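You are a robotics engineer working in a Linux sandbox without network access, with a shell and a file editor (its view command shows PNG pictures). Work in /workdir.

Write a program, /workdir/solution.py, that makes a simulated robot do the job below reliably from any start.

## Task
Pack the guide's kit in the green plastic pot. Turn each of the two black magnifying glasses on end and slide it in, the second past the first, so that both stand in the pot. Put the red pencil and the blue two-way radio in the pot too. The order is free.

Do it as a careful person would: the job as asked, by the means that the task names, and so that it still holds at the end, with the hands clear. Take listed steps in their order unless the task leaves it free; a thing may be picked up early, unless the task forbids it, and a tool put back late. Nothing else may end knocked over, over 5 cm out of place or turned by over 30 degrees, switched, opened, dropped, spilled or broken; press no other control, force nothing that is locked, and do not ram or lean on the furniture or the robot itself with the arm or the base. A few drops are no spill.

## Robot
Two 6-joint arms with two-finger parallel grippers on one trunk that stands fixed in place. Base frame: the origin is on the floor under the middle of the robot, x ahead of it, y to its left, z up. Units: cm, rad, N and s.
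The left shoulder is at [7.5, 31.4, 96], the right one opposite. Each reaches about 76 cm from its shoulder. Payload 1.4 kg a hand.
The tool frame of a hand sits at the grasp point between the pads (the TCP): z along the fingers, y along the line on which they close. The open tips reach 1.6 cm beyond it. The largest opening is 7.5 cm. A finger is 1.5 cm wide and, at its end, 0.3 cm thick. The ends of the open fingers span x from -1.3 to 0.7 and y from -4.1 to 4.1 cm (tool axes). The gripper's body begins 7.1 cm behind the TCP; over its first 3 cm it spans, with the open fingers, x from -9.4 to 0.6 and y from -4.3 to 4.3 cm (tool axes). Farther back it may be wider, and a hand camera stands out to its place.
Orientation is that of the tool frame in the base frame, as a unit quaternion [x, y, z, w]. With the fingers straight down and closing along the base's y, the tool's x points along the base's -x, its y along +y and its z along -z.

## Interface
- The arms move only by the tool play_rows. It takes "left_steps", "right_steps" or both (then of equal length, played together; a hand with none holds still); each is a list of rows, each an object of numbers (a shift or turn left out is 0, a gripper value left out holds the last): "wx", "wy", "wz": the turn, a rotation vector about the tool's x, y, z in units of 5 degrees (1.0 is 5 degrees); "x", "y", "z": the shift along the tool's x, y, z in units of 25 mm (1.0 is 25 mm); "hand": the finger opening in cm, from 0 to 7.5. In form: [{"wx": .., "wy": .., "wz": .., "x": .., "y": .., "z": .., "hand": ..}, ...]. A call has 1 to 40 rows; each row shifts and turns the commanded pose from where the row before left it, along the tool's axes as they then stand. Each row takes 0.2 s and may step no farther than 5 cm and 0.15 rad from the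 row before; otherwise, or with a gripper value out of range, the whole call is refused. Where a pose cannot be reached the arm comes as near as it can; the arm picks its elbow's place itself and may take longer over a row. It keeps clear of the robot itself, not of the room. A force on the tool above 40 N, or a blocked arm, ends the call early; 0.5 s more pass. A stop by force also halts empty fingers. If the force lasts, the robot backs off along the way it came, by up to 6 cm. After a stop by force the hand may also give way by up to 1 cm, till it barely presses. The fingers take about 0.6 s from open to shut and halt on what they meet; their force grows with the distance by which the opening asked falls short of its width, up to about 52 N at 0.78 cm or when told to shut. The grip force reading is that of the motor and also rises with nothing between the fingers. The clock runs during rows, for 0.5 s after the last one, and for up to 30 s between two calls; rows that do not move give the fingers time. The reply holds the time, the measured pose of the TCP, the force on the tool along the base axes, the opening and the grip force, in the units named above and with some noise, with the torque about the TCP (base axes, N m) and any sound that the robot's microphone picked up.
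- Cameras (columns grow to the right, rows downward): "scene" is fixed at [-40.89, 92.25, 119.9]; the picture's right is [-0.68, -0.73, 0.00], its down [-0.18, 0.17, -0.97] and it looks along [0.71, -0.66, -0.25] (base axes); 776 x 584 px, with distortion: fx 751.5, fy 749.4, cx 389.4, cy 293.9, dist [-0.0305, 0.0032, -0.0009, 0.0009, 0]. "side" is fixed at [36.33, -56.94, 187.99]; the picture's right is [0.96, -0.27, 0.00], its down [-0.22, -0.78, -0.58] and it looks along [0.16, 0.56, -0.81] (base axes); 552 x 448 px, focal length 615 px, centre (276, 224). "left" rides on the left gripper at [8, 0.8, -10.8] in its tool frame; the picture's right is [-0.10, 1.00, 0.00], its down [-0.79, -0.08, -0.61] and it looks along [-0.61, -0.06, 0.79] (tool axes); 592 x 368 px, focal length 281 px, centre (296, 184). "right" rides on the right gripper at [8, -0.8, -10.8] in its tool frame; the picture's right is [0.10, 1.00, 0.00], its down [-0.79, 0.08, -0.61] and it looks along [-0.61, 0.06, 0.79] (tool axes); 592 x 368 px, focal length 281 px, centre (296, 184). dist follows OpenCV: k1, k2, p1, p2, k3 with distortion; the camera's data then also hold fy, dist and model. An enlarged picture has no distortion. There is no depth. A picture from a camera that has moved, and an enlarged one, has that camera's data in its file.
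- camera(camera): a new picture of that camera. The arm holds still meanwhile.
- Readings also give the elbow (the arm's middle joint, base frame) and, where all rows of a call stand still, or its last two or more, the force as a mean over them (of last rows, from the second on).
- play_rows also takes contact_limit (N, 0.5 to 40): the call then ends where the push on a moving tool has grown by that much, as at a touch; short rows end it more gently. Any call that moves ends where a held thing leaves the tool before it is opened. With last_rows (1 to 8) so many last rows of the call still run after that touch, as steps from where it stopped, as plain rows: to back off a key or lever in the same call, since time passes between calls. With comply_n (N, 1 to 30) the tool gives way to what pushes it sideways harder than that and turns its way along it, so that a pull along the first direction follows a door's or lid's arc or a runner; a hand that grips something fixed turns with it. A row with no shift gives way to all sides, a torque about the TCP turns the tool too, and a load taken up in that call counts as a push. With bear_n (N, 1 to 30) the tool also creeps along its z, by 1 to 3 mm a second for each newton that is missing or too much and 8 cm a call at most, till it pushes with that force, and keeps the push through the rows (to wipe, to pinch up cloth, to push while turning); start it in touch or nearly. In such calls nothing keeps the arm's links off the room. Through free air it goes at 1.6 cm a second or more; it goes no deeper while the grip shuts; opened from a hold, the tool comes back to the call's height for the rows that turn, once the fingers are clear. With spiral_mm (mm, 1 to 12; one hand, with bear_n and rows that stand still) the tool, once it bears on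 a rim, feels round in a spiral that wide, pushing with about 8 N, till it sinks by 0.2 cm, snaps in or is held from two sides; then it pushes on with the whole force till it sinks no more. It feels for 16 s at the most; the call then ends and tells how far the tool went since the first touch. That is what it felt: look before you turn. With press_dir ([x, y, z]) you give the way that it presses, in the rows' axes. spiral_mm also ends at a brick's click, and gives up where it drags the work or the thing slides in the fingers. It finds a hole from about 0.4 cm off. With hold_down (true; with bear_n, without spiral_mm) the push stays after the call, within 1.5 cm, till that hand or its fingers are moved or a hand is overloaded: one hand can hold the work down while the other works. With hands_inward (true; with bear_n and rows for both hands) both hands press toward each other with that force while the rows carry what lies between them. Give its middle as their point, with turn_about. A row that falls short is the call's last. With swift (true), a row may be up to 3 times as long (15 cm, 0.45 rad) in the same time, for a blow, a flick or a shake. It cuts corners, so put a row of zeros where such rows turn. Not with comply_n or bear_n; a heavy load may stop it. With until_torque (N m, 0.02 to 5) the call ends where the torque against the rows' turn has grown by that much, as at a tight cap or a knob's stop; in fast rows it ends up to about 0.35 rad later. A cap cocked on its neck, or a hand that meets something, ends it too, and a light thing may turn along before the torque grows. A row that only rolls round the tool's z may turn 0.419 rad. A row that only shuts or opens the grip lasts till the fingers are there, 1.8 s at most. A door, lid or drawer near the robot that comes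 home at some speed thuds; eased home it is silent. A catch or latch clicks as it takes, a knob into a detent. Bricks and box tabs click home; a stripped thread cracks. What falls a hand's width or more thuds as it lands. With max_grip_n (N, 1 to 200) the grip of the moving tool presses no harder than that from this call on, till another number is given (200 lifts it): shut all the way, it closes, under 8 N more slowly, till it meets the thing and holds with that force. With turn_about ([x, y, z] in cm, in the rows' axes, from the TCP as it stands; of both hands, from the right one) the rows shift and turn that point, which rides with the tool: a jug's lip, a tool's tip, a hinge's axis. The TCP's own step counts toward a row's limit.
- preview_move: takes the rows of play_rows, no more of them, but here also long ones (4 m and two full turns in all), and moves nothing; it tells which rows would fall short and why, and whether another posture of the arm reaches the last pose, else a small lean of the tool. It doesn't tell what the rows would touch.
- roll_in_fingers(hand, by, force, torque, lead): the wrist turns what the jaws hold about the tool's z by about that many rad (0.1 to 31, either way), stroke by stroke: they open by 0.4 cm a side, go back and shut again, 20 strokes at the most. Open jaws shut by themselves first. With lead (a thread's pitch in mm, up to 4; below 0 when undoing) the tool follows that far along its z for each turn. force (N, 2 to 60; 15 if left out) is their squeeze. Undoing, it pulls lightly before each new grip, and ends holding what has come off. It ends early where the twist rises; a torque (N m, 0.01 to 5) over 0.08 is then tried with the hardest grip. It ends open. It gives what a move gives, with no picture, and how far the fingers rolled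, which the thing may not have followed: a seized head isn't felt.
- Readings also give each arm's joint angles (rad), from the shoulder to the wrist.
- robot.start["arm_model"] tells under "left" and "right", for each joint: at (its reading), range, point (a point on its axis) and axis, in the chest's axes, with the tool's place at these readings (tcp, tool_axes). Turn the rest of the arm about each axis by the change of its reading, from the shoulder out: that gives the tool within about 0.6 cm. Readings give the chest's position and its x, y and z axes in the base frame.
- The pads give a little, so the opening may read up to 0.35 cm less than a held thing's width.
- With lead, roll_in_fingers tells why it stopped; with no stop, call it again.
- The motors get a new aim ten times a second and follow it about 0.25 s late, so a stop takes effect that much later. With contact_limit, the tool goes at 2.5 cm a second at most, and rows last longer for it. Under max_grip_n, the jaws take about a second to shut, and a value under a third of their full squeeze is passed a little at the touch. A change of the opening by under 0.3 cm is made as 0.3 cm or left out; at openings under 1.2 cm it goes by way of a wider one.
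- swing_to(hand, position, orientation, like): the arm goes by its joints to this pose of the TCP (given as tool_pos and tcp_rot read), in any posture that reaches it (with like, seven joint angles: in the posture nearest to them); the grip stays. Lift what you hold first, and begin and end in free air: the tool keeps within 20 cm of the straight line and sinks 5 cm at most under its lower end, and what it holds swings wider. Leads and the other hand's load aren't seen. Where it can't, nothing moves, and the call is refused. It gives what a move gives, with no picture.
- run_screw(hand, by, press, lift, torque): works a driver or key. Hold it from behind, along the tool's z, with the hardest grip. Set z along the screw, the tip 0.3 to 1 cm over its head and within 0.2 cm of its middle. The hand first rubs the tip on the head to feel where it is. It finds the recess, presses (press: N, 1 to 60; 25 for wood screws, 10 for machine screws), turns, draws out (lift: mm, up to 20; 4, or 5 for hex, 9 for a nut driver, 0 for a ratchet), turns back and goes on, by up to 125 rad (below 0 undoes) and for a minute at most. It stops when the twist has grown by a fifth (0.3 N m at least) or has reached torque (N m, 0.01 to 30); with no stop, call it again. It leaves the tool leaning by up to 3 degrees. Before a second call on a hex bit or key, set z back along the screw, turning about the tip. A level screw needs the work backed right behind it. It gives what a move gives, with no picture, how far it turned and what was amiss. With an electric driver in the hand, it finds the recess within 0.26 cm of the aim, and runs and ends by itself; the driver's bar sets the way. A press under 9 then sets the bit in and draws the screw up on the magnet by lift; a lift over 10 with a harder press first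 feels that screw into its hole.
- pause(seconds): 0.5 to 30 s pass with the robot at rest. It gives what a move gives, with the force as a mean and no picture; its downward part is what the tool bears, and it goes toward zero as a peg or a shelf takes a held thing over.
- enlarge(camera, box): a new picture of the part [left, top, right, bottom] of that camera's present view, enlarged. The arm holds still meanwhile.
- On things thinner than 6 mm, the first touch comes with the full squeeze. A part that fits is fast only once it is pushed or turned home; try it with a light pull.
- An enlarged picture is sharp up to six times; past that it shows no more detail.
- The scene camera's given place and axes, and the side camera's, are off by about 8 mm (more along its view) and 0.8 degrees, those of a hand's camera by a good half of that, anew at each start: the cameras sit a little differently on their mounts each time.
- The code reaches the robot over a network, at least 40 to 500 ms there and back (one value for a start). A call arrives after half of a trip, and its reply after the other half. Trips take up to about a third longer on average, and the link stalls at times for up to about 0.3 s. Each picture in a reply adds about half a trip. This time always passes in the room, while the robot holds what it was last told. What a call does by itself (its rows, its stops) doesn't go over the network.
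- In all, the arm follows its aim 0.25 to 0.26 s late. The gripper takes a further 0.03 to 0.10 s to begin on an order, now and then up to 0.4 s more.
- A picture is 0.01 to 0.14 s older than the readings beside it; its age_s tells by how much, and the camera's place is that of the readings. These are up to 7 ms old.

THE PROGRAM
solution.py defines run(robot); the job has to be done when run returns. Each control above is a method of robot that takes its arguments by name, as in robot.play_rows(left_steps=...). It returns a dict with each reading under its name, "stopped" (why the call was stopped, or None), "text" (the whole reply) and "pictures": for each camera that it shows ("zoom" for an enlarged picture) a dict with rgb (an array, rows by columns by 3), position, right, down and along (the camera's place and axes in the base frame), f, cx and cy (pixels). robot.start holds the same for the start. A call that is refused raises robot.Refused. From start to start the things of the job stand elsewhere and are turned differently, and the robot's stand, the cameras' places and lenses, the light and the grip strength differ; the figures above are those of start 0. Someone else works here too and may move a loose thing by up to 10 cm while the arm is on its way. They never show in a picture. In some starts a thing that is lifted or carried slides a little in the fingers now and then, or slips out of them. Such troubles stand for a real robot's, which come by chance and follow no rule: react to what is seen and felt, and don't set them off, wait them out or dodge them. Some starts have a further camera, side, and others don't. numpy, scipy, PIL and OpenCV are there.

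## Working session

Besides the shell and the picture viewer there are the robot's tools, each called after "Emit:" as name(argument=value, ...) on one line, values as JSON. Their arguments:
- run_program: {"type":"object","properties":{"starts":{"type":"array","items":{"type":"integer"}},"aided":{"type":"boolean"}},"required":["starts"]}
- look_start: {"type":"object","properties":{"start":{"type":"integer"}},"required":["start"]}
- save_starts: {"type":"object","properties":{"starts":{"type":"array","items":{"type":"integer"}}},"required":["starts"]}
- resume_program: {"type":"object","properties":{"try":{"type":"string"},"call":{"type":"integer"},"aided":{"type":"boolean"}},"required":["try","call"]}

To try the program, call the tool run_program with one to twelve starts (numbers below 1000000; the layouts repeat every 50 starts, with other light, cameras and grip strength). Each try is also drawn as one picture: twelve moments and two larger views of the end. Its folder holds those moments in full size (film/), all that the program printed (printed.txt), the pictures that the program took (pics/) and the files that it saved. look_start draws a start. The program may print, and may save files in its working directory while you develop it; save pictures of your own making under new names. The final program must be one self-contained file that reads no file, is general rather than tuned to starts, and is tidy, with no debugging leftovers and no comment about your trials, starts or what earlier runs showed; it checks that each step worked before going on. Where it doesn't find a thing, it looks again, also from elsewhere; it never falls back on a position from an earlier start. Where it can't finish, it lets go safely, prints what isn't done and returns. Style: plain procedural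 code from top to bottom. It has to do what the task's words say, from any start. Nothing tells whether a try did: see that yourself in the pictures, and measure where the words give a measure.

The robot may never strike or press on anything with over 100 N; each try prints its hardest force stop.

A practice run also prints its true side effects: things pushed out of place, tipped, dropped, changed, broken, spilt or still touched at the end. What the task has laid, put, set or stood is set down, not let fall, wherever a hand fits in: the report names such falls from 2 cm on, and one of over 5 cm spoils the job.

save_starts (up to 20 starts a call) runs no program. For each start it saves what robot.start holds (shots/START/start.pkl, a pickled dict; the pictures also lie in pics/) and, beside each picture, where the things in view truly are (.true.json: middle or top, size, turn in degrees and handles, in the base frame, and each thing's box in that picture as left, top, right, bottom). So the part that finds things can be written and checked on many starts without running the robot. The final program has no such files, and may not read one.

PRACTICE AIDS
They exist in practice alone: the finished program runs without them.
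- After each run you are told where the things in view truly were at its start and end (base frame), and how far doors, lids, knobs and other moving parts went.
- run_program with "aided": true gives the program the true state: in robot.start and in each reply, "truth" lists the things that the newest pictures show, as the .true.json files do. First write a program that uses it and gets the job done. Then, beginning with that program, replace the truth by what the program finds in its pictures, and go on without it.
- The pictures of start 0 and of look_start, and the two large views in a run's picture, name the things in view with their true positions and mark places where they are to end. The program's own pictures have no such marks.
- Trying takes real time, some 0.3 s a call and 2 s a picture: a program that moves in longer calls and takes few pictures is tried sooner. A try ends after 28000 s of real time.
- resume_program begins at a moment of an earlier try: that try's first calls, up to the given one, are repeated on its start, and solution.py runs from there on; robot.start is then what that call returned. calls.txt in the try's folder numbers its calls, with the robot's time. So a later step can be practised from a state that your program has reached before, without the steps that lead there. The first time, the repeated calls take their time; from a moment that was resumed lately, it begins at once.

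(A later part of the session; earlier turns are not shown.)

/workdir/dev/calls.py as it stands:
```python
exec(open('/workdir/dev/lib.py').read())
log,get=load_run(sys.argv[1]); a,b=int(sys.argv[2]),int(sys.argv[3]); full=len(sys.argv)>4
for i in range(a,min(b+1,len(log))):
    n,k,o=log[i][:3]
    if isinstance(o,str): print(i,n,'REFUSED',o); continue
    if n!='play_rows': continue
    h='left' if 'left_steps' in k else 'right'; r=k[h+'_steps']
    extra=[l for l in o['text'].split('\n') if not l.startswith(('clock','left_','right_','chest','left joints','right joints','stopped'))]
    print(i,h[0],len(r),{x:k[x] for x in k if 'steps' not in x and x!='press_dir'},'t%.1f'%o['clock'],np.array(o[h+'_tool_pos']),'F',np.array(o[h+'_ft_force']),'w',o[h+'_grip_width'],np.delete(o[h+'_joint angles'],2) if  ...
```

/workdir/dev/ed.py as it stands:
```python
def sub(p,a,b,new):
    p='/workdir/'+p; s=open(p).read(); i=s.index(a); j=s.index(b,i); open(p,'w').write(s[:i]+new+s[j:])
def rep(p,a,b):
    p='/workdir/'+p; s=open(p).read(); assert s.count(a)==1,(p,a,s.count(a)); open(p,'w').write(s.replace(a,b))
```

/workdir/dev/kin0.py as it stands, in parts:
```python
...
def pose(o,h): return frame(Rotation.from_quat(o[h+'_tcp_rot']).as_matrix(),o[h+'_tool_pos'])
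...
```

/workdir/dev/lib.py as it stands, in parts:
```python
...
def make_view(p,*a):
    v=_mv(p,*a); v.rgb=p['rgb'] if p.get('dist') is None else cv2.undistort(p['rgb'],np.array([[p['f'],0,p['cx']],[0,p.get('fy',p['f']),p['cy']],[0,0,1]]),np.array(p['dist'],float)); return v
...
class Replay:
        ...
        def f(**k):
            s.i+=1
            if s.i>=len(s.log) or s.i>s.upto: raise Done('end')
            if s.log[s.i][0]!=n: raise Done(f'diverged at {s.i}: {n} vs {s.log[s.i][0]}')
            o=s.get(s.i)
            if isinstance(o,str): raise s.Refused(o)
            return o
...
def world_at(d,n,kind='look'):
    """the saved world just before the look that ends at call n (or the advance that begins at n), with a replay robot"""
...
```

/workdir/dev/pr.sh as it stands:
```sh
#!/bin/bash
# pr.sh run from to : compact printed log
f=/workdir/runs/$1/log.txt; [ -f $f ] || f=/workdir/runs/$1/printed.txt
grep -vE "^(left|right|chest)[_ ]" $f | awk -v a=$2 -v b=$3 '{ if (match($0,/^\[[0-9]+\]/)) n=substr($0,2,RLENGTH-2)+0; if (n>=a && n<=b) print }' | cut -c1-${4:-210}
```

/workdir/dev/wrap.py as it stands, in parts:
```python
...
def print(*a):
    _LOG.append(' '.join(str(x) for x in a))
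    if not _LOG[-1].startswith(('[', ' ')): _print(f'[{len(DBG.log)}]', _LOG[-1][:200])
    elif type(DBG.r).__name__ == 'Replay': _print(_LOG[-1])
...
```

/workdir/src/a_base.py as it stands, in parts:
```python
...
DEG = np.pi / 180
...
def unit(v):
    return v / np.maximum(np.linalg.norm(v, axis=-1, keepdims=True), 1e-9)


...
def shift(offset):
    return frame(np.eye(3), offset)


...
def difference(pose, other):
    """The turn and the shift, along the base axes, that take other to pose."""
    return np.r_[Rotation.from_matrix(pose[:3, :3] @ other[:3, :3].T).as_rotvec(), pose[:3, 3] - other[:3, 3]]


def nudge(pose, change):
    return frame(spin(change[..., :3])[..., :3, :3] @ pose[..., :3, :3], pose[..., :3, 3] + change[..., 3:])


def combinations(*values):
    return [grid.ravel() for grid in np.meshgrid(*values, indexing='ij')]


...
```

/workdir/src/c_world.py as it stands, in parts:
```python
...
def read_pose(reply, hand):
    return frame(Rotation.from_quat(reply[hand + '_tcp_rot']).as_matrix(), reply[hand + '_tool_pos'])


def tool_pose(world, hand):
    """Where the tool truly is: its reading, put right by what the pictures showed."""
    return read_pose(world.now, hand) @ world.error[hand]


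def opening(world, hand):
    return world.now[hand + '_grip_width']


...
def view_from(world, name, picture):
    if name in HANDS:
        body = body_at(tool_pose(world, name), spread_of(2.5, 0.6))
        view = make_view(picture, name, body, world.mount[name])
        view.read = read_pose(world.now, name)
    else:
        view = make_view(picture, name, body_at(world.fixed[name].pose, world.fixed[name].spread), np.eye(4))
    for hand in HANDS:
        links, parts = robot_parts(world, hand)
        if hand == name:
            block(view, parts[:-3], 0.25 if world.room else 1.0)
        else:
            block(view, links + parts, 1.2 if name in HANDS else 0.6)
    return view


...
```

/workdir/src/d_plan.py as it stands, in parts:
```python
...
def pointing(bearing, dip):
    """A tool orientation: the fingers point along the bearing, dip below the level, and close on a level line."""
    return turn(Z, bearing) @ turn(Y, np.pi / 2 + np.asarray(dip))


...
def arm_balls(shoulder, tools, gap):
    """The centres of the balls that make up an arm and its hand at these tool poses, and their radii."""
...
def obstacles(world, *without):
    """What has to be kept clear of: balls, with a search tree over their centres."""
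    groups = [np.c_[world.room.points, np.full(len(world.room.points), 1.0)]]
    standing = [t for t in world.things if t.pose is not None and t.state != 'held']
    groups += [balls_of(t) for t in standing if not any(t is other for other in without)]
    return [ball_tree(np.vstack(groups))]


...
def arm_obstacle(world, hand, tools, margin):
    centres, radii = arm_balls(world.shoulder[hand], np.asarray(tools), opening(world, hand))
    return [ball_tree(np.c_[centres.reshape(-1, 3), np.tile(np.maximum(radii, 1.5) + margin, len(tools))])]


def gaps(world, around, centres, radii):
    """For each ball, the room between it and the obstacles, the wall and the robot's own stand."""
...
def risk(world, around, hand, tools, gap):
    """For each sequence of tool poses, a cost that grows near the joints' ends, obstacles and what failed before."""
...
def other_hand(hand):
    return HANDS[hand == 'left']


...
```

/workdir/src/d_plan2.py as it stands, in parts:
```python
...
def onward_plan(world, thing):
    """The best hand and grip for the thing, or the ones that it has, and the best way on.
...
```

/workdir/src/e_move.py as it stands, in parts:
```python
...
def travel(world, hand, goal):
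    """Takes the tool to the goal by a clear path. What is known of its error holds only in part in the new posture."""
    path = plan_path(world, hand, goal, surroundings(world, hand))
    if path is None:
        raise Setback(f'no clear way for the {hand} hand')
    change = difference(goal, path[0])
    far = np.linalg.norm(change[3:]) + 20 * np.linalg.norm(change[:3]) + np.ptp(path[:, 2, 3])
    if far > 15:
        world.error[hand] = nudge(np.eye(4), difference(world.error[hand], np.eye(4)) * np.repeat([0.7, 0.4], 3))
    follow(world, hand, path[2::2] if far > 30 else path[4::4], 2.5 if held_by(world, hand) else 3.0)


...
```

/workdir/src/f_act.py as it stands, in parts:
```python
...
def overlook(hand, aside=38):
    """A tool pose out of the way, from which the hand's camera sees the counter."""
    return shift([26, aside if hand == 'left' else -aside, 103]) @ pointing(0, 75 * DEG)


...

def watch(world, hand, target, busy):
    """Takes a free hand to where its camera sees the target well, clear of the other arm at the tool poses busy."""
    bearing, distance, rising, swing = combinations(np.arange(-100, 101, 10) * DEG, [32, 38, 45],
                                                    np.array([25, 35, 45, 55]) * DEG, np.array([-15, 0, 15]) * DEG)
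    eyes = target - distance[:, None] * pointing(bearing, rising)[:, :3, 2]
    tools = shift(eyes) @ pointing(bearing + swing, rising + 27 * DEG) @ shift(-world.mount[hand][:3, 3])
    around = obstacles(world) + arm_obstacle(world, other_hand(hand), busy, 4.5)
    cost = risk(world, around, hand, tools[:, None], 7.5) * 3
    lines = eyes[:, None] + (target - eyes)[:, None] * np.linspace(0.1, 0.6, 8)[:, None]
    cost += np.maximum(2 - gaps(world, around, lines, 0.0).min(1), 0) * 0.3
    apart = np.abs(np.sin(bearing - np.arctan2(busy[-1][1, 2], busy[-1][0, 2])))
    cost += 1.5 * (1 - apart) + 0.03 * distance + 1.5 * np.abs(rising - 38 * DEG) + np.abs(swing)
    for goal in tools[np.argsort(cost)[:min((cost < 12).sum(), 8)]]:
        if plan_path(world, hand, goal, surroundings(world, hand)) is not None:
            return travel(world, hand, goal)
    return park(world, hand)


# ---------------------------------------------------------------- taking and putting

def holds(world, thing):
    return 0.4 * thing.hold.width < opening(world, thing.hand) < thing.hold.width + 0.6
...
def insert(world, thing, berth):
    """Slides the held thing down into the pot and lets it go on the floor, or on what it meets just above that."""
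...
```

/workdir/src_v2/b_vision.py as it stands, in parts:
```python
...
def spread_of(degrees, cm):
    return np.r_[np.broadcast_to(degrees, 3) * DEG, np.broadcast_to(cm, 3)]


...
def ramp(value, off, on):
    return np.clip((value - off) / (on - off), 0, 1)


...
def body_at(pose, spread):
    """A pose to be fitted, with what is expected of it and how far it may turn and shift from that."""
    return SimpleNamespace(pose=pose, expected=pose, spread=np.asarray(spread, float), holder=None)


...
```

Emit:
run_program(starts=[17,15,47,2,3,4,5,6,7,9,10,11], aided=true)

```text
start 17: the program ran to its end; ended at 305 s after 254 calls; force stops 0; side effects: none; picture: runs/014_start17/film.png
truly, at the start (base frame, cm): magnifying glass middle [50.5, 26.6, 70.6], turned -84.0 degrees; plastic plant pot middle [66.8, 1.5, 76.0], turned 3.0 degrees; magnifying glass middle [43.7, 6.0, 70.6], turned -90.0 degrees; coloured pencil middle [51.5, -20.5, 70.4], turned -48.0 degrees; two-way radio middle [61.7, -11.5, 79.2], turned -106.0 degrees; computer mouse middle [45.4, 53.0, 71.9], turned -60.0 degrees; award certificate stand middle [61.2, 53.0, 92.0], turned -88.0 degrees
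truly, at the end (base frame, cm): magnifying glass middle [70.6, 0.0, 79.1], turned -39.0 degrees; plastic plant pot middle [67.1, 1.4, 76.0], turned 3.0 degrees; magnifying glass middle [69.8, 2.2, 79.2], turned 19.0 degrees; coloured pencil middle [65.3, -2.1, 77.4], turned 15.0 degrees; two-way radio middle [64.8, 1.6, 79.6], turned -96.0 degrees; computer mouse middle [45.4, 53.0, 71.9], turned -60.0 degrees; award certificate stand middle [61.2, 53.0, 92.0], turned -88.0 degrees
truly, parts that move: magnifier cupboard door turns from 0 (shut) to 100 (open) degrees: 0 at the start, 0 to 0 on the way, 0 at the end; binocular cupboard door turns from 0 (shut) to 100 (open) degrees: 0 at the start, 0 to 0 on the way, 0 at the end
[144] Setback: stopped in row 7 (left hand): the held thing left the tool; the commanded pose is now the measured one
[255] The kit is packed.
real 918 cpu 66

start 15: the program ran to its end; ended at 342 s after 291 calls; force stops 0; side effects: none; picture: runs/014_start15/film.png
truly, at the start (base frame, cm): magnifying glass middle [56.9, 30.6, 70.6], turned 77.0 degrees; plastic plant pot middle [58.5, 1.1, 76.0], turned -66.0 degrees; magnifying glass middle [42.0, 12.7, 70.6], turned -95.0 degrees; coloured pencil middle [44.1, -20.6, 70.4], turned 9.0 degrees; two-way radio middle [61.2, -26.4, 79.2], turned -63.0 degrees; computer mouse middle [45.2, 57.9, 71.9], turned -60.0 degrees; award certificate stand middle [61.0, 57.9, 92.0], turned -88.0 degrees
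truly, at the end (base frame, cm): magnifying glass middle [61.6, 1.5, 79.0], turned 16.0 degrees; plastic plant pot middle [58.5, 1.1, 76.0], turned -66.0 degrees; magnifying glass middle [61.9, -0.2, 79.0], turned 2.0 degrees; coloured pencil middle [55.5, -1.1, 77.4], turned 138.0 degrees; two-way radio middle [56.8, 2.5, 79.6], turned 50.0 degrees; computer mouse middle [45.2, 57.9, 71.9], turned -60.0 degrees; award certificate stand middle [61.0, 57.9, 92.0], turned -88.0 degrees
truly, parts that move: magnifier cupboard door turns from 0 (shut) to 100 (open) degrees: 0 at the start, 0 to 0 on the way, 0 at the end; binocular cupboard door turns from 0 (shut) to 100 (open) degrees: 0 at the start, 0 to 0 on the way, 0 at the end
[292] The kit is packed.
real 1042 cpu 78

start 47: the program ran to its end; ended at 344 s after 232 calls; force stops 0; side effects: none; picture: runs/014_start47/film.png
truly, at the start (base frame, cm): magnifying glass middle [44.4, 24.2, 70.6], turned -179.0 degrees; plastic plant pot middle [64.3, -0.9, 76.0], turned -95.0 degrees; magnifying glass middle [44.2, -0.3, 70.6], turned 100.0 degrees; coloured pencil middle [44.7, -33.4, 70.4], turned -47.0 degrees; two-way radio middle [67.8, -31.2, 79.2], turned -4.0 degrees
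truly, at the end (base frame, cm): magnifying glass middle [67.1, -0.3, 79.1], turned 5.0 degrees; plastic plant pot middle [64.5, -0.8, 76.0], turned -95.0 degrees; magnifying glass middle [67.3, 1.3, 79.2], turned 16.0 degrees; coloured pencil middle [64.1, 0.2, 76.7], turned -103.0 degrees; two-way radio middle [63.1, -2.5, 79.6], turned -39.0 degrees; computer mouse middle [45.2, 40.0, 71.9], turned -60.0 degrees; award certificate stand middle [61.0, 40.0, 92.0], turned -88.0 degrees
truly, parts that move: magnifier cupboard door turns from 0 (shut) to 100 (open) degrees: 0 at the start, 0 to 0 on the way, 0 at the end; binocular cupboard door turns from 0 (shut) to 100 (open) degrees: 0 at the start, 0 to 0 on the way, 0 at the end
[233] The kit is packed.
real 941 cpu 61

start 2: the program ran to its end; ended at 392 s after 261 calls; force stops 0; side effects: none; picture: runs/014_start2/film.png
truly, at the start (base frame, cm): magnifying glass middle [42.0, 18.7, 70.6], turned -90.0 degrees; plastic plant pot middle [57.8, 3.9, 76.0], turned 163.0 degrees; magnifying glass middle [39.2, -3.3, 70.6], turned -55.0 degrees; coloured pencil middle [46.6, -30.3, 70.4], turned 57.0 degrees; two-way radio middle [60.0, -26.1, 79.2], turned -15.0 degrees; award certificate stand middle [56.0, 47.6, 92.0], turned -88.0 degrees; computer mouse middle [40.2, 47.6, 71.9], turned -60.0 degrees
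truly, at the end (base frame, cm): magnifying glass middle [59.0, 4.5, 79.5], turned 33.0 degrees; plastic plant pot middle [57.6, 3.8, 76.0], turned 162.0 degrees; magnifying glass middle [60.1, 5.1, 79.5], turned 28.0 degrees; coloured pencil middle [55.2, 6.5, 77.4], turned 111.0 degrees; two-way radio middle [55.8, 2.6, 79.6], turned 123.0 degrees; award certificate stand middle [56.0, 47.6, 92.0], turned -88.0 degrees; computer mouse middle [40.2, 47.6, 71.9], turned -60.0 degrees
truly, parts that move: binocular cupboard door turns from 0 (shut) to 100 (open) degrees: 0 at the start, 0 to 0 on the way, 0 at the end; magnifier cupboard door turns from 0 (shut) to 100 (open) degrees: 0 at the start, 0 to 0 on the way, 0 at the end
[195] Setback: stopped in row 8 (right hand): the held thing left the tool; the commanded pose is now the measured one
[262] The kit is packed.
real 1088 cpu 76

start 3: the program ran to its end; ended at 377 s after 249 calls; force stops 0; side effects: none; picture: runs/014_start3/film.png
truly, at the start (base frame, cm): magnifying glass middle [52.0, 32.4, 70.6], turned -145.0 degrees; plastic plant pot middle [62.9, 12.5, 76.0], turned 80.0 degrees; magnifying glass middle [43.5, 12.3, 70.6], turned -90.0 degrees; coloured pencil middle [49.4, -3.9, 70.4], turned -95.0 degrees; two-way radio middle [55.0, -21.0, 79.2], turned -13.0 degrees; computer mouse middle [45.2, 59.2, 71.9], turned -60.0 degrees; award certificate stand middle [61.0, 59.2, 92.0], turned -88.0 degrees
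truly, at the end (base frame, cm): magnifying glass middle [65.4, 13.5, 79.4], turned 13.0 degrees; plastic plant pot middle [63.5, 12.9, 76.0], turned 84.0 degrees; magnifying glass middle [66.6, 12.8, 79.4], turned 8.0 degrees; coloured pencil middle [62.9, 8.0, 77.4], turned -71.0 degrees; two-way radio middle [61.3, 13.2, 79.6], turned 83.0 degrees; computer mouse middle [45.2, 59.2, 71.9], turned -60.0 degrees
truly, parts that move: binocular cupboard door turns from 0 (shut) to 100 (open) degrees: 0 at the start, 0 to 0 on the way, 0 at the end; magnifier cupboard door turns from 0 (shut) to 100 (open) degrees: 0 at the start, 0 to 0 on the way, 0 at the end; reference book cupboard door turns from 0 (shut) to 100 (open) degrees: 0 at the start, 0 to 0 on the way, 0 at the end
[99] Setback: the first glass has been moved
[250] The kit is packed.
real 1056 cpu 67

start 4: the program ran to its end; ended at 393 s after 258 calls; force stops 0; side effects: none; picture: runs/014_start4/film.png
truly, at the start (base frame, cm): magnifying glass middle [41.2, 38.7, 70.6], turned -110.0 degrees; plastic plant pot middle [57.9, -0.6, 76.0], turned 172.0 degrees; magnifying glass middle [39.4, 15.0, 70.6], turned 108.0 degrees; coloured pencil middle [35.1, -17.7, 70.4], turned 131.0 degrees; two-way radio middle [46.0, -21.3, 79.2], turned -95.0 degrees
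truly, at the end (base frame, cm): magnifying glass middle [61.0, 1.2, 79.3], turned 40.0 degrees; plastic plant pot middle [58.0, -0.6, 76.0], turned 172.0 degrees; magnifying glass middle [59.3, 2.0, 79.0], turned 69.0 degrees; coloured pencil middle [58.8, -0.7, 76.6], turned -45.0 degrees; two-way radio middle [56.0, -1.5, 79.6], turned -65.0 degrees; award certificate stand middle [56.0, 57.6, 92.0], turned -88.0 degrees; computer mouse middle [40.2, 57.7, 71.9], turned -60.0 degrees
truly, parts that move: magnifier cupboard door turns from 0 (shut) to 100 (open) degrees: 0 at the start, 0 to 0 on the way, 0 at the end; binocular cupboard door turns from 0 (shut) to 100 (open) degrees: 0 at the start, 0 to 0 on the way, 0 at the end
[33] Setback: stopped in row 6 (left hand): the held thing left the tool; the commanded pose is now the measured one
[246] Setback: stopped in row 5 (right hand): the held thing left the tool; the commanded pose is now the measured one
[259] The kit is packed.
real 1095 cpu 73

start 5: the program ran to its end; ended at 338 s after 243 calls; force stops 0; side effects: none; picture: runs/014_start5/film.png
truly, at the start (base frame, cm): magnifying glass middle [53.7, 26.7, 70.6], turned 82.0 degrees; plastic plant pot middle [60.2, 5.5, 76.0], turned -84.0 degrees; magnifying glass middle [43.5, 6.5, 70.6], turned -90.0 degrees; coloured pencil middle [44.9, -24.8, 70.4], turned 40.0 degrees; two-way radio middle [65.0, -16.8, 79.2], turned 136.0 degrees; computer mouse middle [45.2, 53.5, 71.9], turned -60.0 degrees; award certificate stand middle [61.0, 53.5, 92.0], turned -88.0 degrees
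truly, at the end (base frame, cm): magnifying glass middle [62.8, 6.2, 79.0], turned -10.0 degrees; plastic plant pot middle [60.3, 5.6, 76.0], turned -82.0 degrees; magnifying glass middle [62.7, 8.3, 79.1], turned 66.0 degrees; coloured pencil middle [59.5, 1.4, 77.0], turned 134.0 degrees; two-way radio middle [59.7, 5.3, 79.8], turned 122.0 degrees; computer mouse middle [45.2, 53.5, 71.9], turned -60.0 degrees; award certificate stand middle [61.0, 53.5, 92.0], turned -88.0 degrees
truly, parts that move: magnifier cupboard door turns from 0 (shut) to 100 (open) degrees: 0 at the start, 0 to 0 on the way, 0 at the end; binocular cupboard door turns from 0 (shut) to 100 (open) degrees: 0 at the start, 0 to 0 on the way, 0 at the end
[244] The kit is packed.
real 992 cpu 68

start 6: the program ran to its end; ended at 692 s after 535 calls; force stops 0; side effects: none; picture: runs/014_start6/film.png
truly, at the start (base frame, cm): magnifying glass middle [53.5, 24.5, 70.6], turned 167.0 degrees; plastic plant pot middle [61.3, -8.3, 76.0], turned -27.0 degrees; magnifying glass middle [40.8, 7.4, 70.6], turned -146.0 degrees; coloured pencil middle [39.1, -17.4, 70.4], turned 133.0 degrees; two-way radio middle [65.1, -28.1, 79.2], turned 109.0 degrees; computer mouse middle [45.2, 50.5, 71.9], turned -60.0 degrees; award certificate stand middle [61.0, 50.5, 92.0], turned -88.0 degrees
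truly, at the end (base frame, cm): magnifying glass middle [64.9, -8.1, 79.1], turned 13.0 degrees; plastic plant pot middle [62.2, -8.4, 76.0], turned -30.0 degrees; magnifying glass middle [64.9, -10.1, 79.4], turned -28.0 degrees; coloured pencil middle [58.1, -9.7, 77.0], turned 81.0 degrees; two-way radio middle [60.4, -7.1, 79.6], turned 56.0 degrees; computer mouse middle [45.2, 50.5, 71.9], turned -60.0 degrees; award certificate stand middle [61.0, 50.5, 92.0], turned -88.0 degrees
truly, parts that move: magnifier cupboard door turns from 0 (shut) to 100 (open) degrees: 0 at the start, 0 to 0 on the way, 0 at the end; binocular cupboard door turns from 0 (shut) to 100 (open) degrees: 0 at the start, 0 to 0 on the way, 0 at the end
[181] Setback: the radio has been moved
[238] Setback: right hand out of reach, approached as far as the arm can: row 1 (row 1: the arm can't take that pose from this posture; short by 0.6 cm and 0.035 rad)
[285] Setback: the radio cannot be lined up with the pot
[332] Setback: the radio cannot be lined up with the pot
[379] Setback: the radio cannot be lined up with the pot
[427] Setback: the radio cannot be lined up with the pot
[536] The kit is packed.
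real 2044 cpu 141

start 7: the program ran to its end; ended at 317 s after 272 calls; force stops 0; side effects: none; picture: runs/014_start7/film.png
truly, at the start (base frame, cm): magnifying glass middle [42.3, 41.7, 70.6], turned -178.0 degrees; plastic plant pot middle [59.8, 16.7, 76.0], turned -4.0 degrees; magnifying glass middle [43.5, 9.2, 70.6], turned -90.0 degrees; coloured pencil middle [56.9, -8.8, 70.4], turned -146.0 degrees; two-way radio middle [66.7, -22.4, 79.2], turned 54.0 degrees
truly, at the end (base frame, cm): magnifying glass middle [63.1, 16.7, 79.1], turned -3.0 degrees; plastic plant pot middle [60.2, 16.6, 76.0], turned -10.0 degrees; magnifying glass middle [62.7, 18.8, 79.4], turned 38.0 degrees; coloured pencil middle [56.7, 18.2, 77.4], turned 150.0 degrees; two-way radio middle [58.7, 15.0, 79.6], turned 134.0 degrees; computer mouse middle [45.2, 56.1, 71.9], turned -60.0 degrees; award certificate stand middle [61.0, 56.1, 92.0], turned -88.0 degrees
truly, parts that move: magnifier cupboard door turns from 0 (shut) to 100 (open) degrees: 0 at the start, 0 to 0 on the way, 0 at the end; binocular cupboard door turns from 0 (shut) to 100 (open) degrees: 0 at the start, 0 to 0 on the way, 0 at the end; reference book cupboard door turns from 0 (shut) to 100 (open) degrees: 0 at the start, 0 to 0 on the way, 0 at the end
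[273] The kit is packed.
real 939 cpu 70

start 9: the program ran to its end; ended at 325 s after 233 calls; force stops 0; side effects: none; picture: runs/014_start9/film.png
truly, at the start (base frame, cm): magnifying glass middle [60.2, 31.4, 70.6], turned 19.0 degrees; plastic plant pot middle [59.2, 11.5, 76.0], turned 52.0 degrees; magnifying glass middle [42.2, 19.3, 70.6], turned 101.0 degrees; coloured pencil middle [42.3, 0.9, 70.4], turned 166.0 degrees; two-way radio middle [56.3, -5.2, 79.2], turned 150.0 degrees; computer mouse middle [45.2, 62.4, 71.9], turned -60.0 degrees; award certificate stand middle [61.0, 62.4, 92.0], turned -88.0 degrees
truly, at the end (base frame, cm): magnifying glass middle [60.9, 9.9, 79.1], turned -68.0 degrees; plastic plant pot middle [59.4, 11.4, 76.0], turned 53.0 degrees; magnifying glass middle [62.5, 10.7, 79.4], turned -4.0 degrees; coloured pencil middle [57.1, 8.4, 77.4], turned 133.0 degrees; two-way radio middle [57.4, 12.1, 79.6], turned 72.0 degrees; computer mouse middle [45.2, 62.4, 71.9], turned -60.0 degrees
truly, parts that move: magnifier cupboard door turns from 0 (shut) to 100 (open) degrees: 0 at the start, 0 to 0 on the way, 0 at the end; binocular cupboard door turns from 0 (shut) to 100 (open) degrees: 0 at the start, 0 to 0 on the way, 0 at the end
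[234] The kit is packed.
real 978 cpu 70

start 10: the program ran to its end; ended at 369 s after 259 calls; force stops 0; side effects: none; picture: runs/014_start10/film.png
truly, at the start (base frame, cm): magnifying glass middle [59.8, 35.1, 70.6], turned -151.0 degrees; plastic plant pot middle [65.5, 10.0, 76.0], turned 60.0 degrees; magnifying glass middle [48.5, 15.8, 70.6], turned -90.0 degrees; coloured pencil middle [47.2, -5.0, 70.4], turned -128.0 degrees; two-way radio middle [61.8, -21.0, 79.2], turned -116.0 degrees; computer mouse middle [50.2, 62.6, 71.9], turned -60.0 degrees
truly, at the end (base frame, cm): magnifying glass middle [67.8, 7.5, 79.0], turned -57.0 degrees; plastic plant pot middle [65.8, 9.8, 76.0], turned 61.0 degrees; magnifying glass middle [69.6, 10.2, 79.0], turned 28.0 degrees; coloured pencil middle [64.3, 6.3, 77.4], turned 127.0 degrees; two-way radio middle [63.7, 10.6, 79.6], turned -110.0 degrees
truly, parts that move: magnifier cupboard door turns from 0 (shut) to 100 (open) degrees: 0 at the start, 0 to 0 on the way, 0 at the end; binocular cupboard door turns from 0 (shut) to 100 (open) degrees: 0 at the start, 0 to 0 on the way, 0 at the end
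[260] The kit is packed.
real 1055 cpu 65

start 11: the program ran to its end; ended at 281 s after 206 calls; force stops 0; side effects: none; picture: runs/014_start11/film.png
truly, at the start (base frame, cm): magnifying glass middle [51.5, 20.9, 70.6], turned -141.0 degrees; plastic plant pot middle [64.3, -8.6, 76.0], turned 178.0 degrees; magnifying glass middle [44.4, -2.1, 70.6], turned -104.0 degrees; coloured pencil middle [51.6, -30.2, 70.4], turned -11.0 degrees; two-way radio middle [68.6, -33.3, 79.2], turned -179.0 degrees; computer mouse middle [50.2, 47.6, 71.9], turned -60.0 degrees; award certificate stand middle [66.0, 47.6, 92.0], turned -88.0 degrees
truly, at the end (base frame, cm): magnifying glass middle [65.1, -11.5, 79.1], turned -89.0 degrees; plastic plant pot middle [64.5, -8.6, 76.0], turned 177.0 degrees; magnifying glass middle [66.6, -11.4, 79.1], turned -77.0 degrees; coloured pencil middle [62.0, -11.6, 77.4], turned 140.0 degrees; two-way radio middle [62.7, -7.2, 79.6], turned -125.0 degrees; computer mouse middle [50.2, 47.6, 71.9], turned -60.0 degrees; award certificate stand middle [66.0, 47.6, 92.0], turned -88.0 degrees
truly, parts that move: binocular cupboard door turns from 0 (shut) to 100 (open) degrees: 0 at the start, 0 to 0 on the way, 0 at the end; magnifier cupboard door turns from 0 (shut) to 100 (open) degrees: 0 at the start, 0 to 0 on the way, 0 at the end
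[207] The kit is packed.
real 814 cpu 56
```

```bash
cd /workdir && bash dev/pr.sh 014_start6 196 335 250 | sed 's/gla[^ ]*\( [-0-9. ]*)\)\?//g; s/pen\/c[^ ]*//' | cut -c1-150; python3 dev/calls.py runs/014_start6 244 272 f | cut -c1-140
```

```text
[201] PLAN radio held right insert at [-2.   0.7] cost 0.5 dip 30 s 15.3
[207] look pot/c:sc7le6([61.9,-8.6],-27.0)    rad/h:sc5le9ri9(-0.2 -0.0 0.1) err [4 1 0] [1 1 1]
  line up [-0.9 -2.7 -2.3] [ 0.9  0.1 -0.6]
[215] look pot/c:sc7le5([61.9,-8.6],-27.0)    rad/h:sc6le6ri9(-0.4 0.5 -0.0) err [4 1 0] [2 0 6]
  line up [-0.4 -0.3 -6.4] [ 0.4 -0.6  0.3]
[221] look pot/c:sc7le5([61.9,-8.6],-27.0)    rad/h:sc6le6ri8(-0.7 1.2 -0.2) err [5 1 1] [ 0  2 10]
  line up [ -0.8  -0.8 -12.3] [ 0.5 -0.8  0.1]
[229] look pot/c:sc8le5([61.9,-8.6],-27.0)    rad/h:sc6ri7(-0.9 1.0 -0.2) err [6 1 1] [-3  1 11]
  line up [ 10.3  -1.5 -13.9] [ 0.5  1.9 -0.3]
[236] look pot/c:sc8si6le5([61.9,-8.6],-27.0)    rad/h:le7ri7(-0.6 0.9 0.4) err [5 1 1] [-2  0 10]
  line up [-7.8  2.   0. ] [-0.4 -1.3 -0.5]
Setback: right hand out of reach, approached as far as the arm can: row 1 (row 1: the arm can't take that pose from this posture; short by 0.6 cm and 
[243] look pot/c:sc7si6le8([61.9,-8.6],-27.0)    rad/h:si6le7ri7(0.0 0.2 0.0) err [ 1  3 -1] [ 1 -2  8]
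[243] PLAN radio held right insert at [-2.   0.7] cost 0.6 dip 30 s 15.0
[249] look pot/c:sc7le7([61.9,-8.6],-27.0)    rad/h:sc5ri8(-1.0 0.9 -0.3) err [4 1 0] [-3  1 11]
  line up [  5.7  -1.4 -14.6] [1.6 0.9 1.7]
[257] look pot/c:sc7le7([61.9,-8.6],-27.0)    rad/h:sc5le5ri7(-0.8 1.7 -0.3) err [4 1 1] [-3  0 11]
  line up [-0.3  1.8 -0. ] [ 1.2 -0.1  0.7]
[265] look pot/c:sc7le8([61.9,-8.6],-27.0)    rad/h:le6ri7(-0.5 1.1 0.1) err [5 1 1] [-4 -1 11]
  line up [ 1.1 -0.3  0. ] [1.3 1.7 0.7]
[273] look pot/c:sc7le7([61.9,-8.6],-27.0)    rad/h:sc4le5ri7(-0.9 1.9 -0.1) err [5 1 1] [-3 -1 11]
  line up [-1.  -0.3 -0. ] [2.  0.2 1.2]
[281] look pot/c:sc7le7([61.9,-8.6],-27.0)    rad/h:sc5le6ri8(-0.8 1.5 -0.2) err [5 1 1] [-4 -1 11]
  line up [ 1.4  0.2 -0. ] [1.7 1.2 0.6]
Setback: the radio cannot be lined up with the pot
[290] look pot/c:sc6si6le7([61.9,-8.6],-27.0)    rad/h:le5ri7(-0.8 1.0 0.4) err [ 1  3 -1] [-5 -3 11]
[290] PLAN radio held right insert at [-2.1  0.4] cost 2.0 dip 31 s 15.4
[296] look pot/c:sc7le9([61.9,-8.6],-27.0)    rad/h:le6ri7(-0.6 1.0 -0.1) err [4 1 0] [-4 -2 11]
  line up [ 0.2 -1.2  1.4] [2.1 1.5 0.2]
[304] look pot/c:sc8le7([61.9,-8.6],-27.0)    rad/h:le6ri7(-0.4 0.4 -0.2) err [5 1 1] [-5 -3 11]
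  line up [2.2 0.9 1.2] [1.1 1.6 0.7]
[312] look pot/c:sc8le8([61.9,-8.6],-27.0)    rad/h:le6ri7(-0.3 0.0 -0.1) err [5 2 1] [-6 -4 11]
  line up [-0.6  0.1  2.8] [0.8 0.8 0.4]
[320] look pot/c:sc7le7([61.9,-8.6],-27.0)    rad/h:ri8(-0.3 0.2 -0.2) err [5 2 1] [-5 -4 11]
  line up [-0.4 -0.1  5.4] [0.5 0.2 0.6]
[328] look pot/c:sc7le7([61.9,-8.6],-27.0)    rad/h:sc6le5ri7(-0.0 0.1 0.1) err [5 2 1] [-5 -4  2]
  line up [-0.6 -3.4 19.7] [ 0.3 -0.2 -0.4]
Setback: the radio cannot be lined up with the pot
244 r 8 {} t337.1 [58.42 -9.62 98.94] F [ 3.7  2.5 -1.2] w 1.06 [0.56 0.75 0.99 0.72 2.44 0.68] 
249 r 2 {} t341.9 [ 59.    -9.25 101.48] F [-10.5  -8.7  -7.3] w 1.06 [0.56 0.85 0.69 0.98 2.44 0.86] 
250 r 1 {} t343.1 [ 58.55 -10.2  100.22] F [7.1 5.5 1. ] w 1.06 [0.56 0.95 0.53 1.16 2.48 1.01] 
251 r 1 {} t344.1 [ 58.19 -10.71  99.41] F [8.7 7.3 0.9] w 1.06 [0.56 0.95 0.56 1.18 2.5  1.06] 
252 r 1 {} t345.3 [ 57.9  -10.77 100.01] F [-10.6  -8.1  -5. ] w 1.06 [0.56 0.96 0.52 1.23 2.5  1.08] 
257 r 1 {} t349.7 [ 58.07 -11.91  99.08] F [ 7.4  6.3 -0.1] w 1.06 [0.54 0.97 0.54 1.23 2.5  1.07] 
258 r 1 {} t350.6 [ 57.84 -11.83  99.72] F [-10.1  -6.3  -5.9] w 1.06 [0.54 0.96 0.51 1.25 2.49 1.07] 
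259 r 1 {} t351.7 [ 57.95 -11.64 100.47] F [ 1.   2.7 -0.6] w 1.06 [0.54 0.97 0.47 1.27 2.49 1.07] 
260 r 1 {} t352.7 [ 57.94 -11.78  99.98] F [-8.2 -4.7 -5. ] w 1.06 [0.53 0.98 0.47 1.28 2.48 1.07] 
265 r 1 {} t357.1 [ 57.88 -11.51  98.83] F [9.8 6.6 0.2] w 1.06 [0.54 0.98 0.5  1.26 2.47 1.07] 
266 r 1 {} t358.2 [ 57.95 -11.37  99.44] F [-1.5 -2.5 -3.4] w 1.06 [0.54 0.96 0.52 1.24 2.47 1.08] 
267 r 1 {} t359.1 [ 57.72 -11.22  99.47] F [ 2.1 -0.3 -3.4] w 1.06 [0.54 0.96 0.53 1.24 2.47 1.08] 
268 r 1 {} t360.1 [ 57.56 -11.13  99.56] F [-0.9 -0.6 -3.6] w 1.06 [0.55 0.96 0.52 1.25 2.47 1.1 ] 
```

```bash
cd /workdir && bash dev/pr.sh 014_start4 228 260 250 | sed 's/gla[^ ]*\( [-0-9. ]*)\)\?//g' | cut -c1-170; python3 dev/calls.py runs/014_start4 236 250 | cut -c1-140; grep -h "aside" runs/014_*/log.txt | awk '{print $2, $4}' | sort -n | awk '{a[NR]=$1; p=($2>p?$2:p)} END {print NR, a[int(NR*.5)], a[int(NR*.9)], a[NR], "pot max", p}'
```

```text
[228] look pot/c:sc8si9le8([58.0,-0.6],172.0)   pen/h:sc7le9ri9(0.2 -1.4 -1.0) rad/p:sc9si9le8(0.0 -0.3 0.6) err [ 4 -2 -3] [-3  2  0]
  line up [ 1.  -0.7  0. ] [0.  1.2 0.8]
[236] look pot/c:sc8si8le8([58.0,-0.6],172.0)   pen/h:sc8le8ri9(-0.0 -0.5 -0.7) rad/p:sc8si9le8(0.0 -0.3 0.6) err [ 4 -2 -2] [0 2 0]
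  line up [-3.2 -0.3  0. ] [ 0.2 -1.2 -0.7]
[243] look pot/c:sc8si8le8([58.0,-0.6],172.0)   pen/h:sc7le9ri9(0.2 -1.7 -1.1) rad/p:sc8le9(-0.0 -0.1 0.5) err [ 4 -2 -3] [-1  2 -2]
  line up [ 1.6 -0.   0. ] [-0.1  1.2  0.5]
Setback: stopped in row 5 (right hand): the held thing left the tool; the commanded pose is now the measured one
[255] look pot/c:sc8si8le8([58.0,-0.6],172.0)   pen/p:si9(-0.2 1.0 1.2) rad/p:sc6si7le8(0.2 -0.5 0.0) err [ 2  1 -4] [-1  1  1]
[259] look pot/c:sc8si8le8([58.0,-0.6],172.0)   pen/p:si8(0.2 0.1 1.1) rad/p:sc6si6le8(0.2 -0.5 0.0) err [ 2  1 -3] [-1  1  1]
The kit is packed.
236 r 1 {} t361.4 [52.9   4.51 99.97] F [1.4 1.7 2. ] w 0.81  
237 r 1 {} t362.5 [52.85  4.35 99.21] F [ 0.  -0.1  1.6] w 0.78  
238 r 1 {} t363.6 [52.87  4.14 99.12] F [0.4 0.9 1.2] w 0.78  
243 r 1 {} t368.7 [52.85  4.46 99.09] F [-4.2 -6.7  0.3] w 0.78  
244 r 1 {} t369.8 [52.77  4.89 99.53] F [-3.1 -4.8 -1.1] w 0.78  
245 r 5 {} t371.7 [52.82  5.32 92.73] F [-0.3 -0.4  2.5] w 0.0  stopped in row 5 (right hand): the held thing left the tool; the commanded p
246 r 1 {} t372.9 [52.87  5.27 92.76] F [-0.1 -1.2 -0.8] w 3.19  
247 r 4 {} t374.6 [48.75  6.61 93.69] F [ 3.5  4.8 -2.6] w 3.19  
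248 l 16 {} t378.6 [ 26.08  37.91 103.04] F [-0.5 -0.2  0.3] w 7.5  
249 r 28 {} t385.1 [ 26.45 -37.58 103.92] F [-3.8  1.6 -5.6] w 3.19  
250 r 1 {} t386.6 [ 26.45 -37.59 103.92] F [-0.5  0.5 -1.4] w 7.5  
94 0.2 0.4 1.8 pot max 0.4
```

```bash
cd /workdir && python3 dev/show.py 014_start6 300 207 221 257 && cp dev/m1.png dev/m2.png && python3 dev/show.py 014_start4 300 236 243
```

```text
(no output)
```

View /workdir/dev/m2.png

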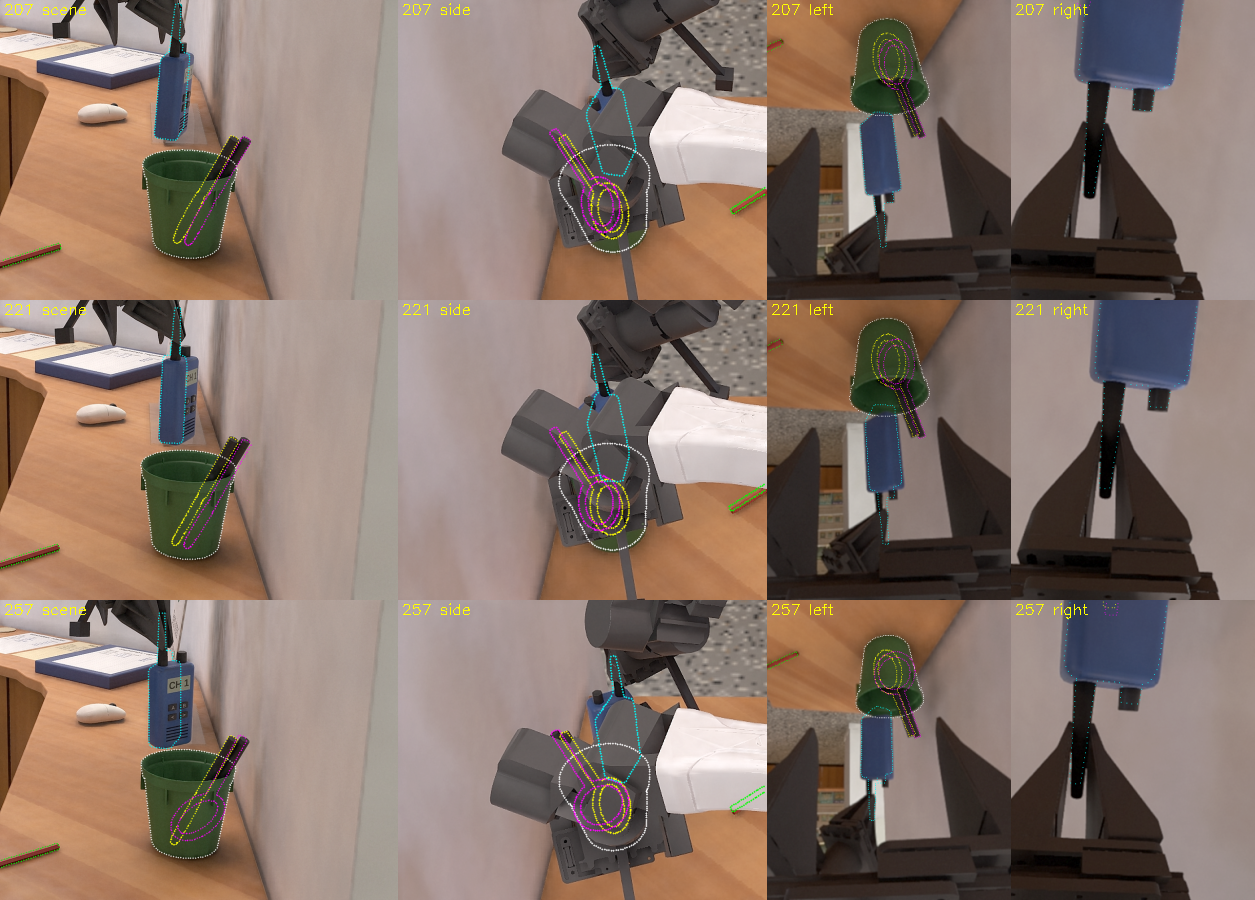

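View /workdir/dev/m1.png

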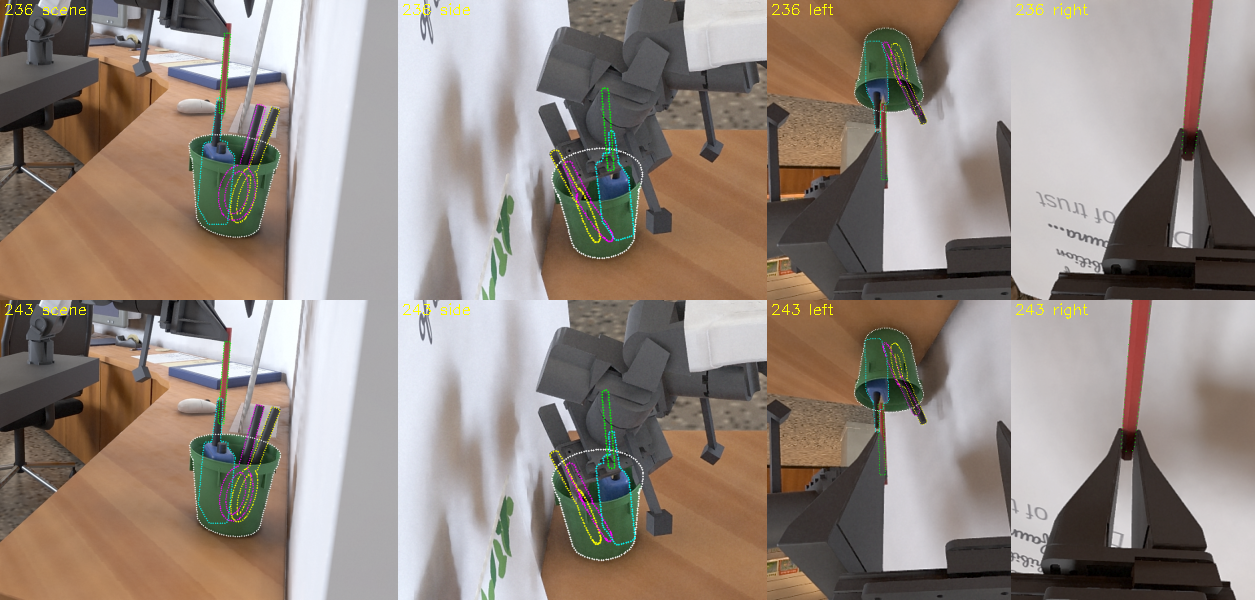

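```bash
cd /workdir && cat > dev/t14.py <<'E'
exec(open('/workdir/dev/lib.py').read())
class Stop(Exception): pass
def travel(world,hand,goal): raise Stop(hand,goal)
def park(world,hand): raise Stop(hand,None)
for d in sys.argv[1:]:
    states,room=pickle.load(open(d+'/states.pkl','rb')); o=''; seen=set()
    for n,tag,b in states:
        if tag[0]!='advance' or tag[1] in seen: continue
        w,_=world_at(d,n,'advance'); t=[t for t in w.things if t.name==tag[1]][0]
        if t.state!='held': continue
        p=onward_plan(w,t)
        if p.berth is None: continue
        seen.add(tag[1]); tg=w.pot.pose[:3,3]+14*Z; s=tg-w.fixed['scene'].pose[:3,3]; sb=np.degrees(np.arctan2(s[1],s[0]))
        try: insert(w,t,p.berth)
        except Stop as e:
            h,g=e.args
            if g is None: o+=f' | {h[0]} PARK'; g=overlook(h)
            v=tg-(g@w.mount[h])[:3,3]; b=np.degrees(np.arctan2(v[1],v[0])); c,r=arm_balls(w.shoulder[h],g,7.5)
            blk=''.join(k[:2] for k,f in w.fixed.items() if np.where((c-tg)@unit(f.pose[:3,3]-tg)>0,np.linalg.norm(np.cross(c-tg,unit(f.pose[:3,3]-tg)),axis=-1)-r,99).min()<3)
            o+=f' | {h[0]} sep {abs((b-sb+90)%180-90):2.0f} d{np.linalg.norm(v):.0f} {blk:2}'
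        except Setback as e: o+=' | '+str(e)
    print(d[-7:],'scene %4.0f'%sb,o,flush=True)
E
run2() { (python3 dev/t14.py runs/014_start{17,15,47,2,3,4} > /tmp/a.txt & python3 dev/t14.py runs/014_start{5,6,7,9,10,11} > /tmp/b.txt; wait; cat /tmp/a.txt /tmp/b.txt); }
run2
python3 - <<'E'
exec(open('dev/ed.py').read())
sub('src/f_act.py','def watch(','    for goal in tools[np.argsort','''def watch(world, hand, target, busy):
    """Takes a free hand to where its camera sees the target well, and across the scene camera's line of sight.

    It keeps clear of the other arm at the tool poses busy, and out of the fixed cameras' way.
    """
    bearing, distance, rising, swing = combinations(np.arange(-100, 101, 10) * DEG, [32, 38, 45],
                                                    np.array([25, 35, 45, 55]) * DEG, np.array([-15, 0, 15]) * DEG)
    eyes = target - distance[:, None] * pointing(bearing, rising)[:, :3, 2]
    tools = shift(eyes) @ pointing(bearing + swing, rising + 27 * DEG) @ shift(-world.mount[hand][:3, 3])
    around = obstacles(world) + arm_obstacle(world, other_hand(hand), busy, 4.5)
    cost = risk(world, around, hand, tools[:, None], 7.5) * 3
    lines = eyes[:, None] + (target - eyes)[:, None] * np.linspace(0.1, 0.6, 8)[:, None]
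    cost += np.maximum(2 - gaps(world, around, lines, 0.0).min(1), 0) * 0.3
    centres, radii = arm_balls(world.shoulder[hand], tools, 7.5)
    sights = {name: unit(camera.pose[:3, 3] - target) for name, camera in world.fixed.items()}
    for name, sight in sights.items():
        nearest = target + np.maximum((centres - target) @ sight, 0)[..., None] * sight
        cost += (2 if name == 'scene' else 1) * ramp((np.linalg.norm(centres - nearest, axis=-1) - radii).min(1), 9, 2)
    apart = np.abs(np.sin(bearing - np.arctan2(sights['scene'][1], sights['scene'][0])))
    cost += 4 * (1 - apart) ** 2 + 0.03 * distance + 1.5 * np.abs(rising - 38 * DEG) + np.abs(swing)
''')
rep('src/c_world.py','''        body = body_at(tool_pose(world, name), spread_of(2.5, 0.6))
        view = make_view(picture, name, body, world.mount[name])
        view.read = read_pose(world.now, name)
''','''        view = make_view(picture, name, body_at(tool_pose(world, name), spread_of(2.5, 0.5)), world.mount[name])
        view.read = read_pose(world.now, name)
        view.body.expected = view.read @ part_of(world.error[name], 0.6, 0.5)
''')
rep('src/c_world.py','''def opening(world''','''def part_of(error, of_turn, of_shift):
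    return nudge(np.eye(4), difference(error, np.eye(4)) * np.repeat([of_turn, of_shift], 3))


def opening(world''')
rep('src/e_move.py','nudge(np.eye(4), difference(world.error[hand], np.eye(4)) * np.repeat([0.7, 0.4], 3))','part_of(world.error[hand], 0.7, 0.4)')
E
echo; run2
```

```text
start17 scene   71  | r sep 21 d32    | r sep 11 d45    | r sep 11 d45 sc | l sep 89 d32   
start15 scene  -69  | r sep 51 d38 si | r sep 51 d38 si | l sep 39 d38    | l sep  9 d32   
start47 scene   69  | l sep 50 d45 si | l PARK | l sep 72 d69    | l sep 61 d45    | l PARK | l sep 72 d69   
_start2 scene   50  | l sep 70 d38    | r sep 20 d45 si | l sep 89 d32    | l sep 70 d45   
_start3 scene   70  | r sep  0 d45    | r sep 10 d38    | r PARK | r sep 23 d76    | l sep 80 d32   
_start4 scene   97  | r sep 37 d38    | r sep 27 d38    | r sep 27 d45    | l sep 13 d45 si
_start5 scene   78  | r sep  8 d45 scsi | r sep  8 d45 scsi | l sep 52 d38    | l sep 52 d32   
_start6 scene   88  | r sep 29 d38    | r sep 29 d32    | l sep 22 d38 si | l sep 32 d38 si
_start7 scene   76  | r PARK | r sep 26 d76    | r sep  6 d45    | l sep 64 d32 si | l sep 54 d38 si
_start9 scene  -66  | r sep 44 d38 si | r sep 74 d32    | r PARK | r sep 65 d72    | r PARK | r sep 65 d72   
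start10 scene   74  | r sep 14 d45    | r sep 24 d38    | l sep 66 d38    | l sep 66 d38   
start11 scene   81  | r sep 22 d38    | r sep 31 d38    | l sep 39 d38    | l sep 59 d32   

start17 scene   71  | r sep 51 d45    | r sep 31 d45    | r sep 21 d45    | l sep 89 d45   
start15 scene  -69  | r sep 61 d45    | r sep 81 d45    | l sep 59 d45    | l sep 59 d45   
start47 scene   69  | l sep 50 d45 si | l PARK | l sep 72 d69    | l sep 61 d45    | l PARK | l sep 72 d69   
_start2 scene   50  | l sep 90 d38    | r sep 20 d45 si | l sep 89 d32    | l sep 70 d45   
_start3 scene   70  | r sep  0 d45    | r sep 50 d45    | r PARK | r sep 23 d76    | l sep 90 d32   
_start4 scene   97  | r sep 77 d45    | r sep 47 d45    | r sep 27 d45    | l sep 13 d45 si
_start5 scene   78  | r sep  8 d45 scsi | r sep 18 d45 si | l sep 62 d38    | l sep 52 d32   
_start6 scene   88  | r sep 49 d45    | r sep 69 d45    | l sep 52 d45    | l sep 52 d45   
_start7 scene   76  | r PARK | r sep 26 d76    | r sep  6 d45    | l sep 86 d38    | l sep 74 d45   
_start9 scene  -66  | r sep 84 d45    | r sep 84 d45    | r PARK | r sep 65 d72    | r PARK | r sep 65 d72   
start10 scene   74  | r sep 44 d45    | r sep 44 d45    | l sep 86 d45    | l sep 76 d45   
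start11 scene   81  | r sep 42 d45    | r sep 61 d45    | l sep 59 d38    | l sep 69 d32   
```

```bash
cd /workdir && python3 - <<'E'
exec(open('dev/ed.py').read())
rep('src/f_act.py','''    bearing, distance, rising, swing = combinations(np.arange(-100, 101, 10) * DEG, [32, 38, 45],
                                                    np.array([25, 35, 45, 55]) * DEG, np.array([-15, 0, 15]) * DEG)
''','''    bearing, distance, rising, swing = combinations(np.arange(-100, 101, 10) * DEG, [32, 39, 46, 54, 62],
                                                    np.arange(15, 56, 10) * DEG, np.arange(-30, 31, 15) * DEG)
''')
rep('src/f_act.py','''tools[np.argsort(cost)[:min((cost < 12).sum(), 8)]]:''','''tools[np.argsort(cost)[:min((cost < 12).sum(), 60):3]]:''')
E
run2() { (python3 dev/t14.py runs/014_start{17,15,47,2,3,4} > /tmp/a.txt & python3 dev/t14.py runs/014_start{5,6,7,9,10,11} > /tmp/b.txt; wait; cat /tmp/a.txt /tmp/b.txt); }; time run2
```

```text
start17 scene   71  | r sep 51 d46    | r sep 31 d46    | r sep 51 d62    | l sep 89 d39   
start15 scene  -69  | r sep 61 d39    | r sep 81 d46    | l sep 59 d46    | l sep 59 d46   
start47 scene   69  | l sep 50 d54    | l sep 51 d62    | l sep 71 d54    | l sep 61 d62   
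_start2 scene   50  | l sep 90 d39    | r sep 30 d46    | l sep 89 d32    | l sep 70 d46   
_start3 scene   70  | r sep 60 d62    | r sep 50 d46    | r sep 50 d62    | l sep 90 d32   
_start4 scene   97  | r sep 57 d39    | r sep 47 d46    | r sep 77 d62    | l sep 43 d62   
_start5 scene   78  | r sep 48 d62    | r sep 58 d62    | l sep 72 d39    | l sep 52 d32   
_start6 scene   88  | r sep 59 d46    | r sep 69 d46    | l sep 62 d54    | l sep 52 d46   
_start7 scene   76  | r sep 56 d62    | r sep 46 d62    | l sep 86 d39    | l sep 84 d54   
_start9 scene  -66  | r sep 84 d46    | r sep 84 d39    | r sep 76 d62    | r sep 44 d54   
start10 scene   74  | r sep 34 d62    | r sep 64 d54    | l sep 76 d39    | l sep 66 d39   
start11 scene   81  | r sep 42 d46    | r sep 71 d46    | l sep 59 d39    | l sep 69 d32   
real	0m41.010s
user	1m14.231s
sys	0m1.777s
```

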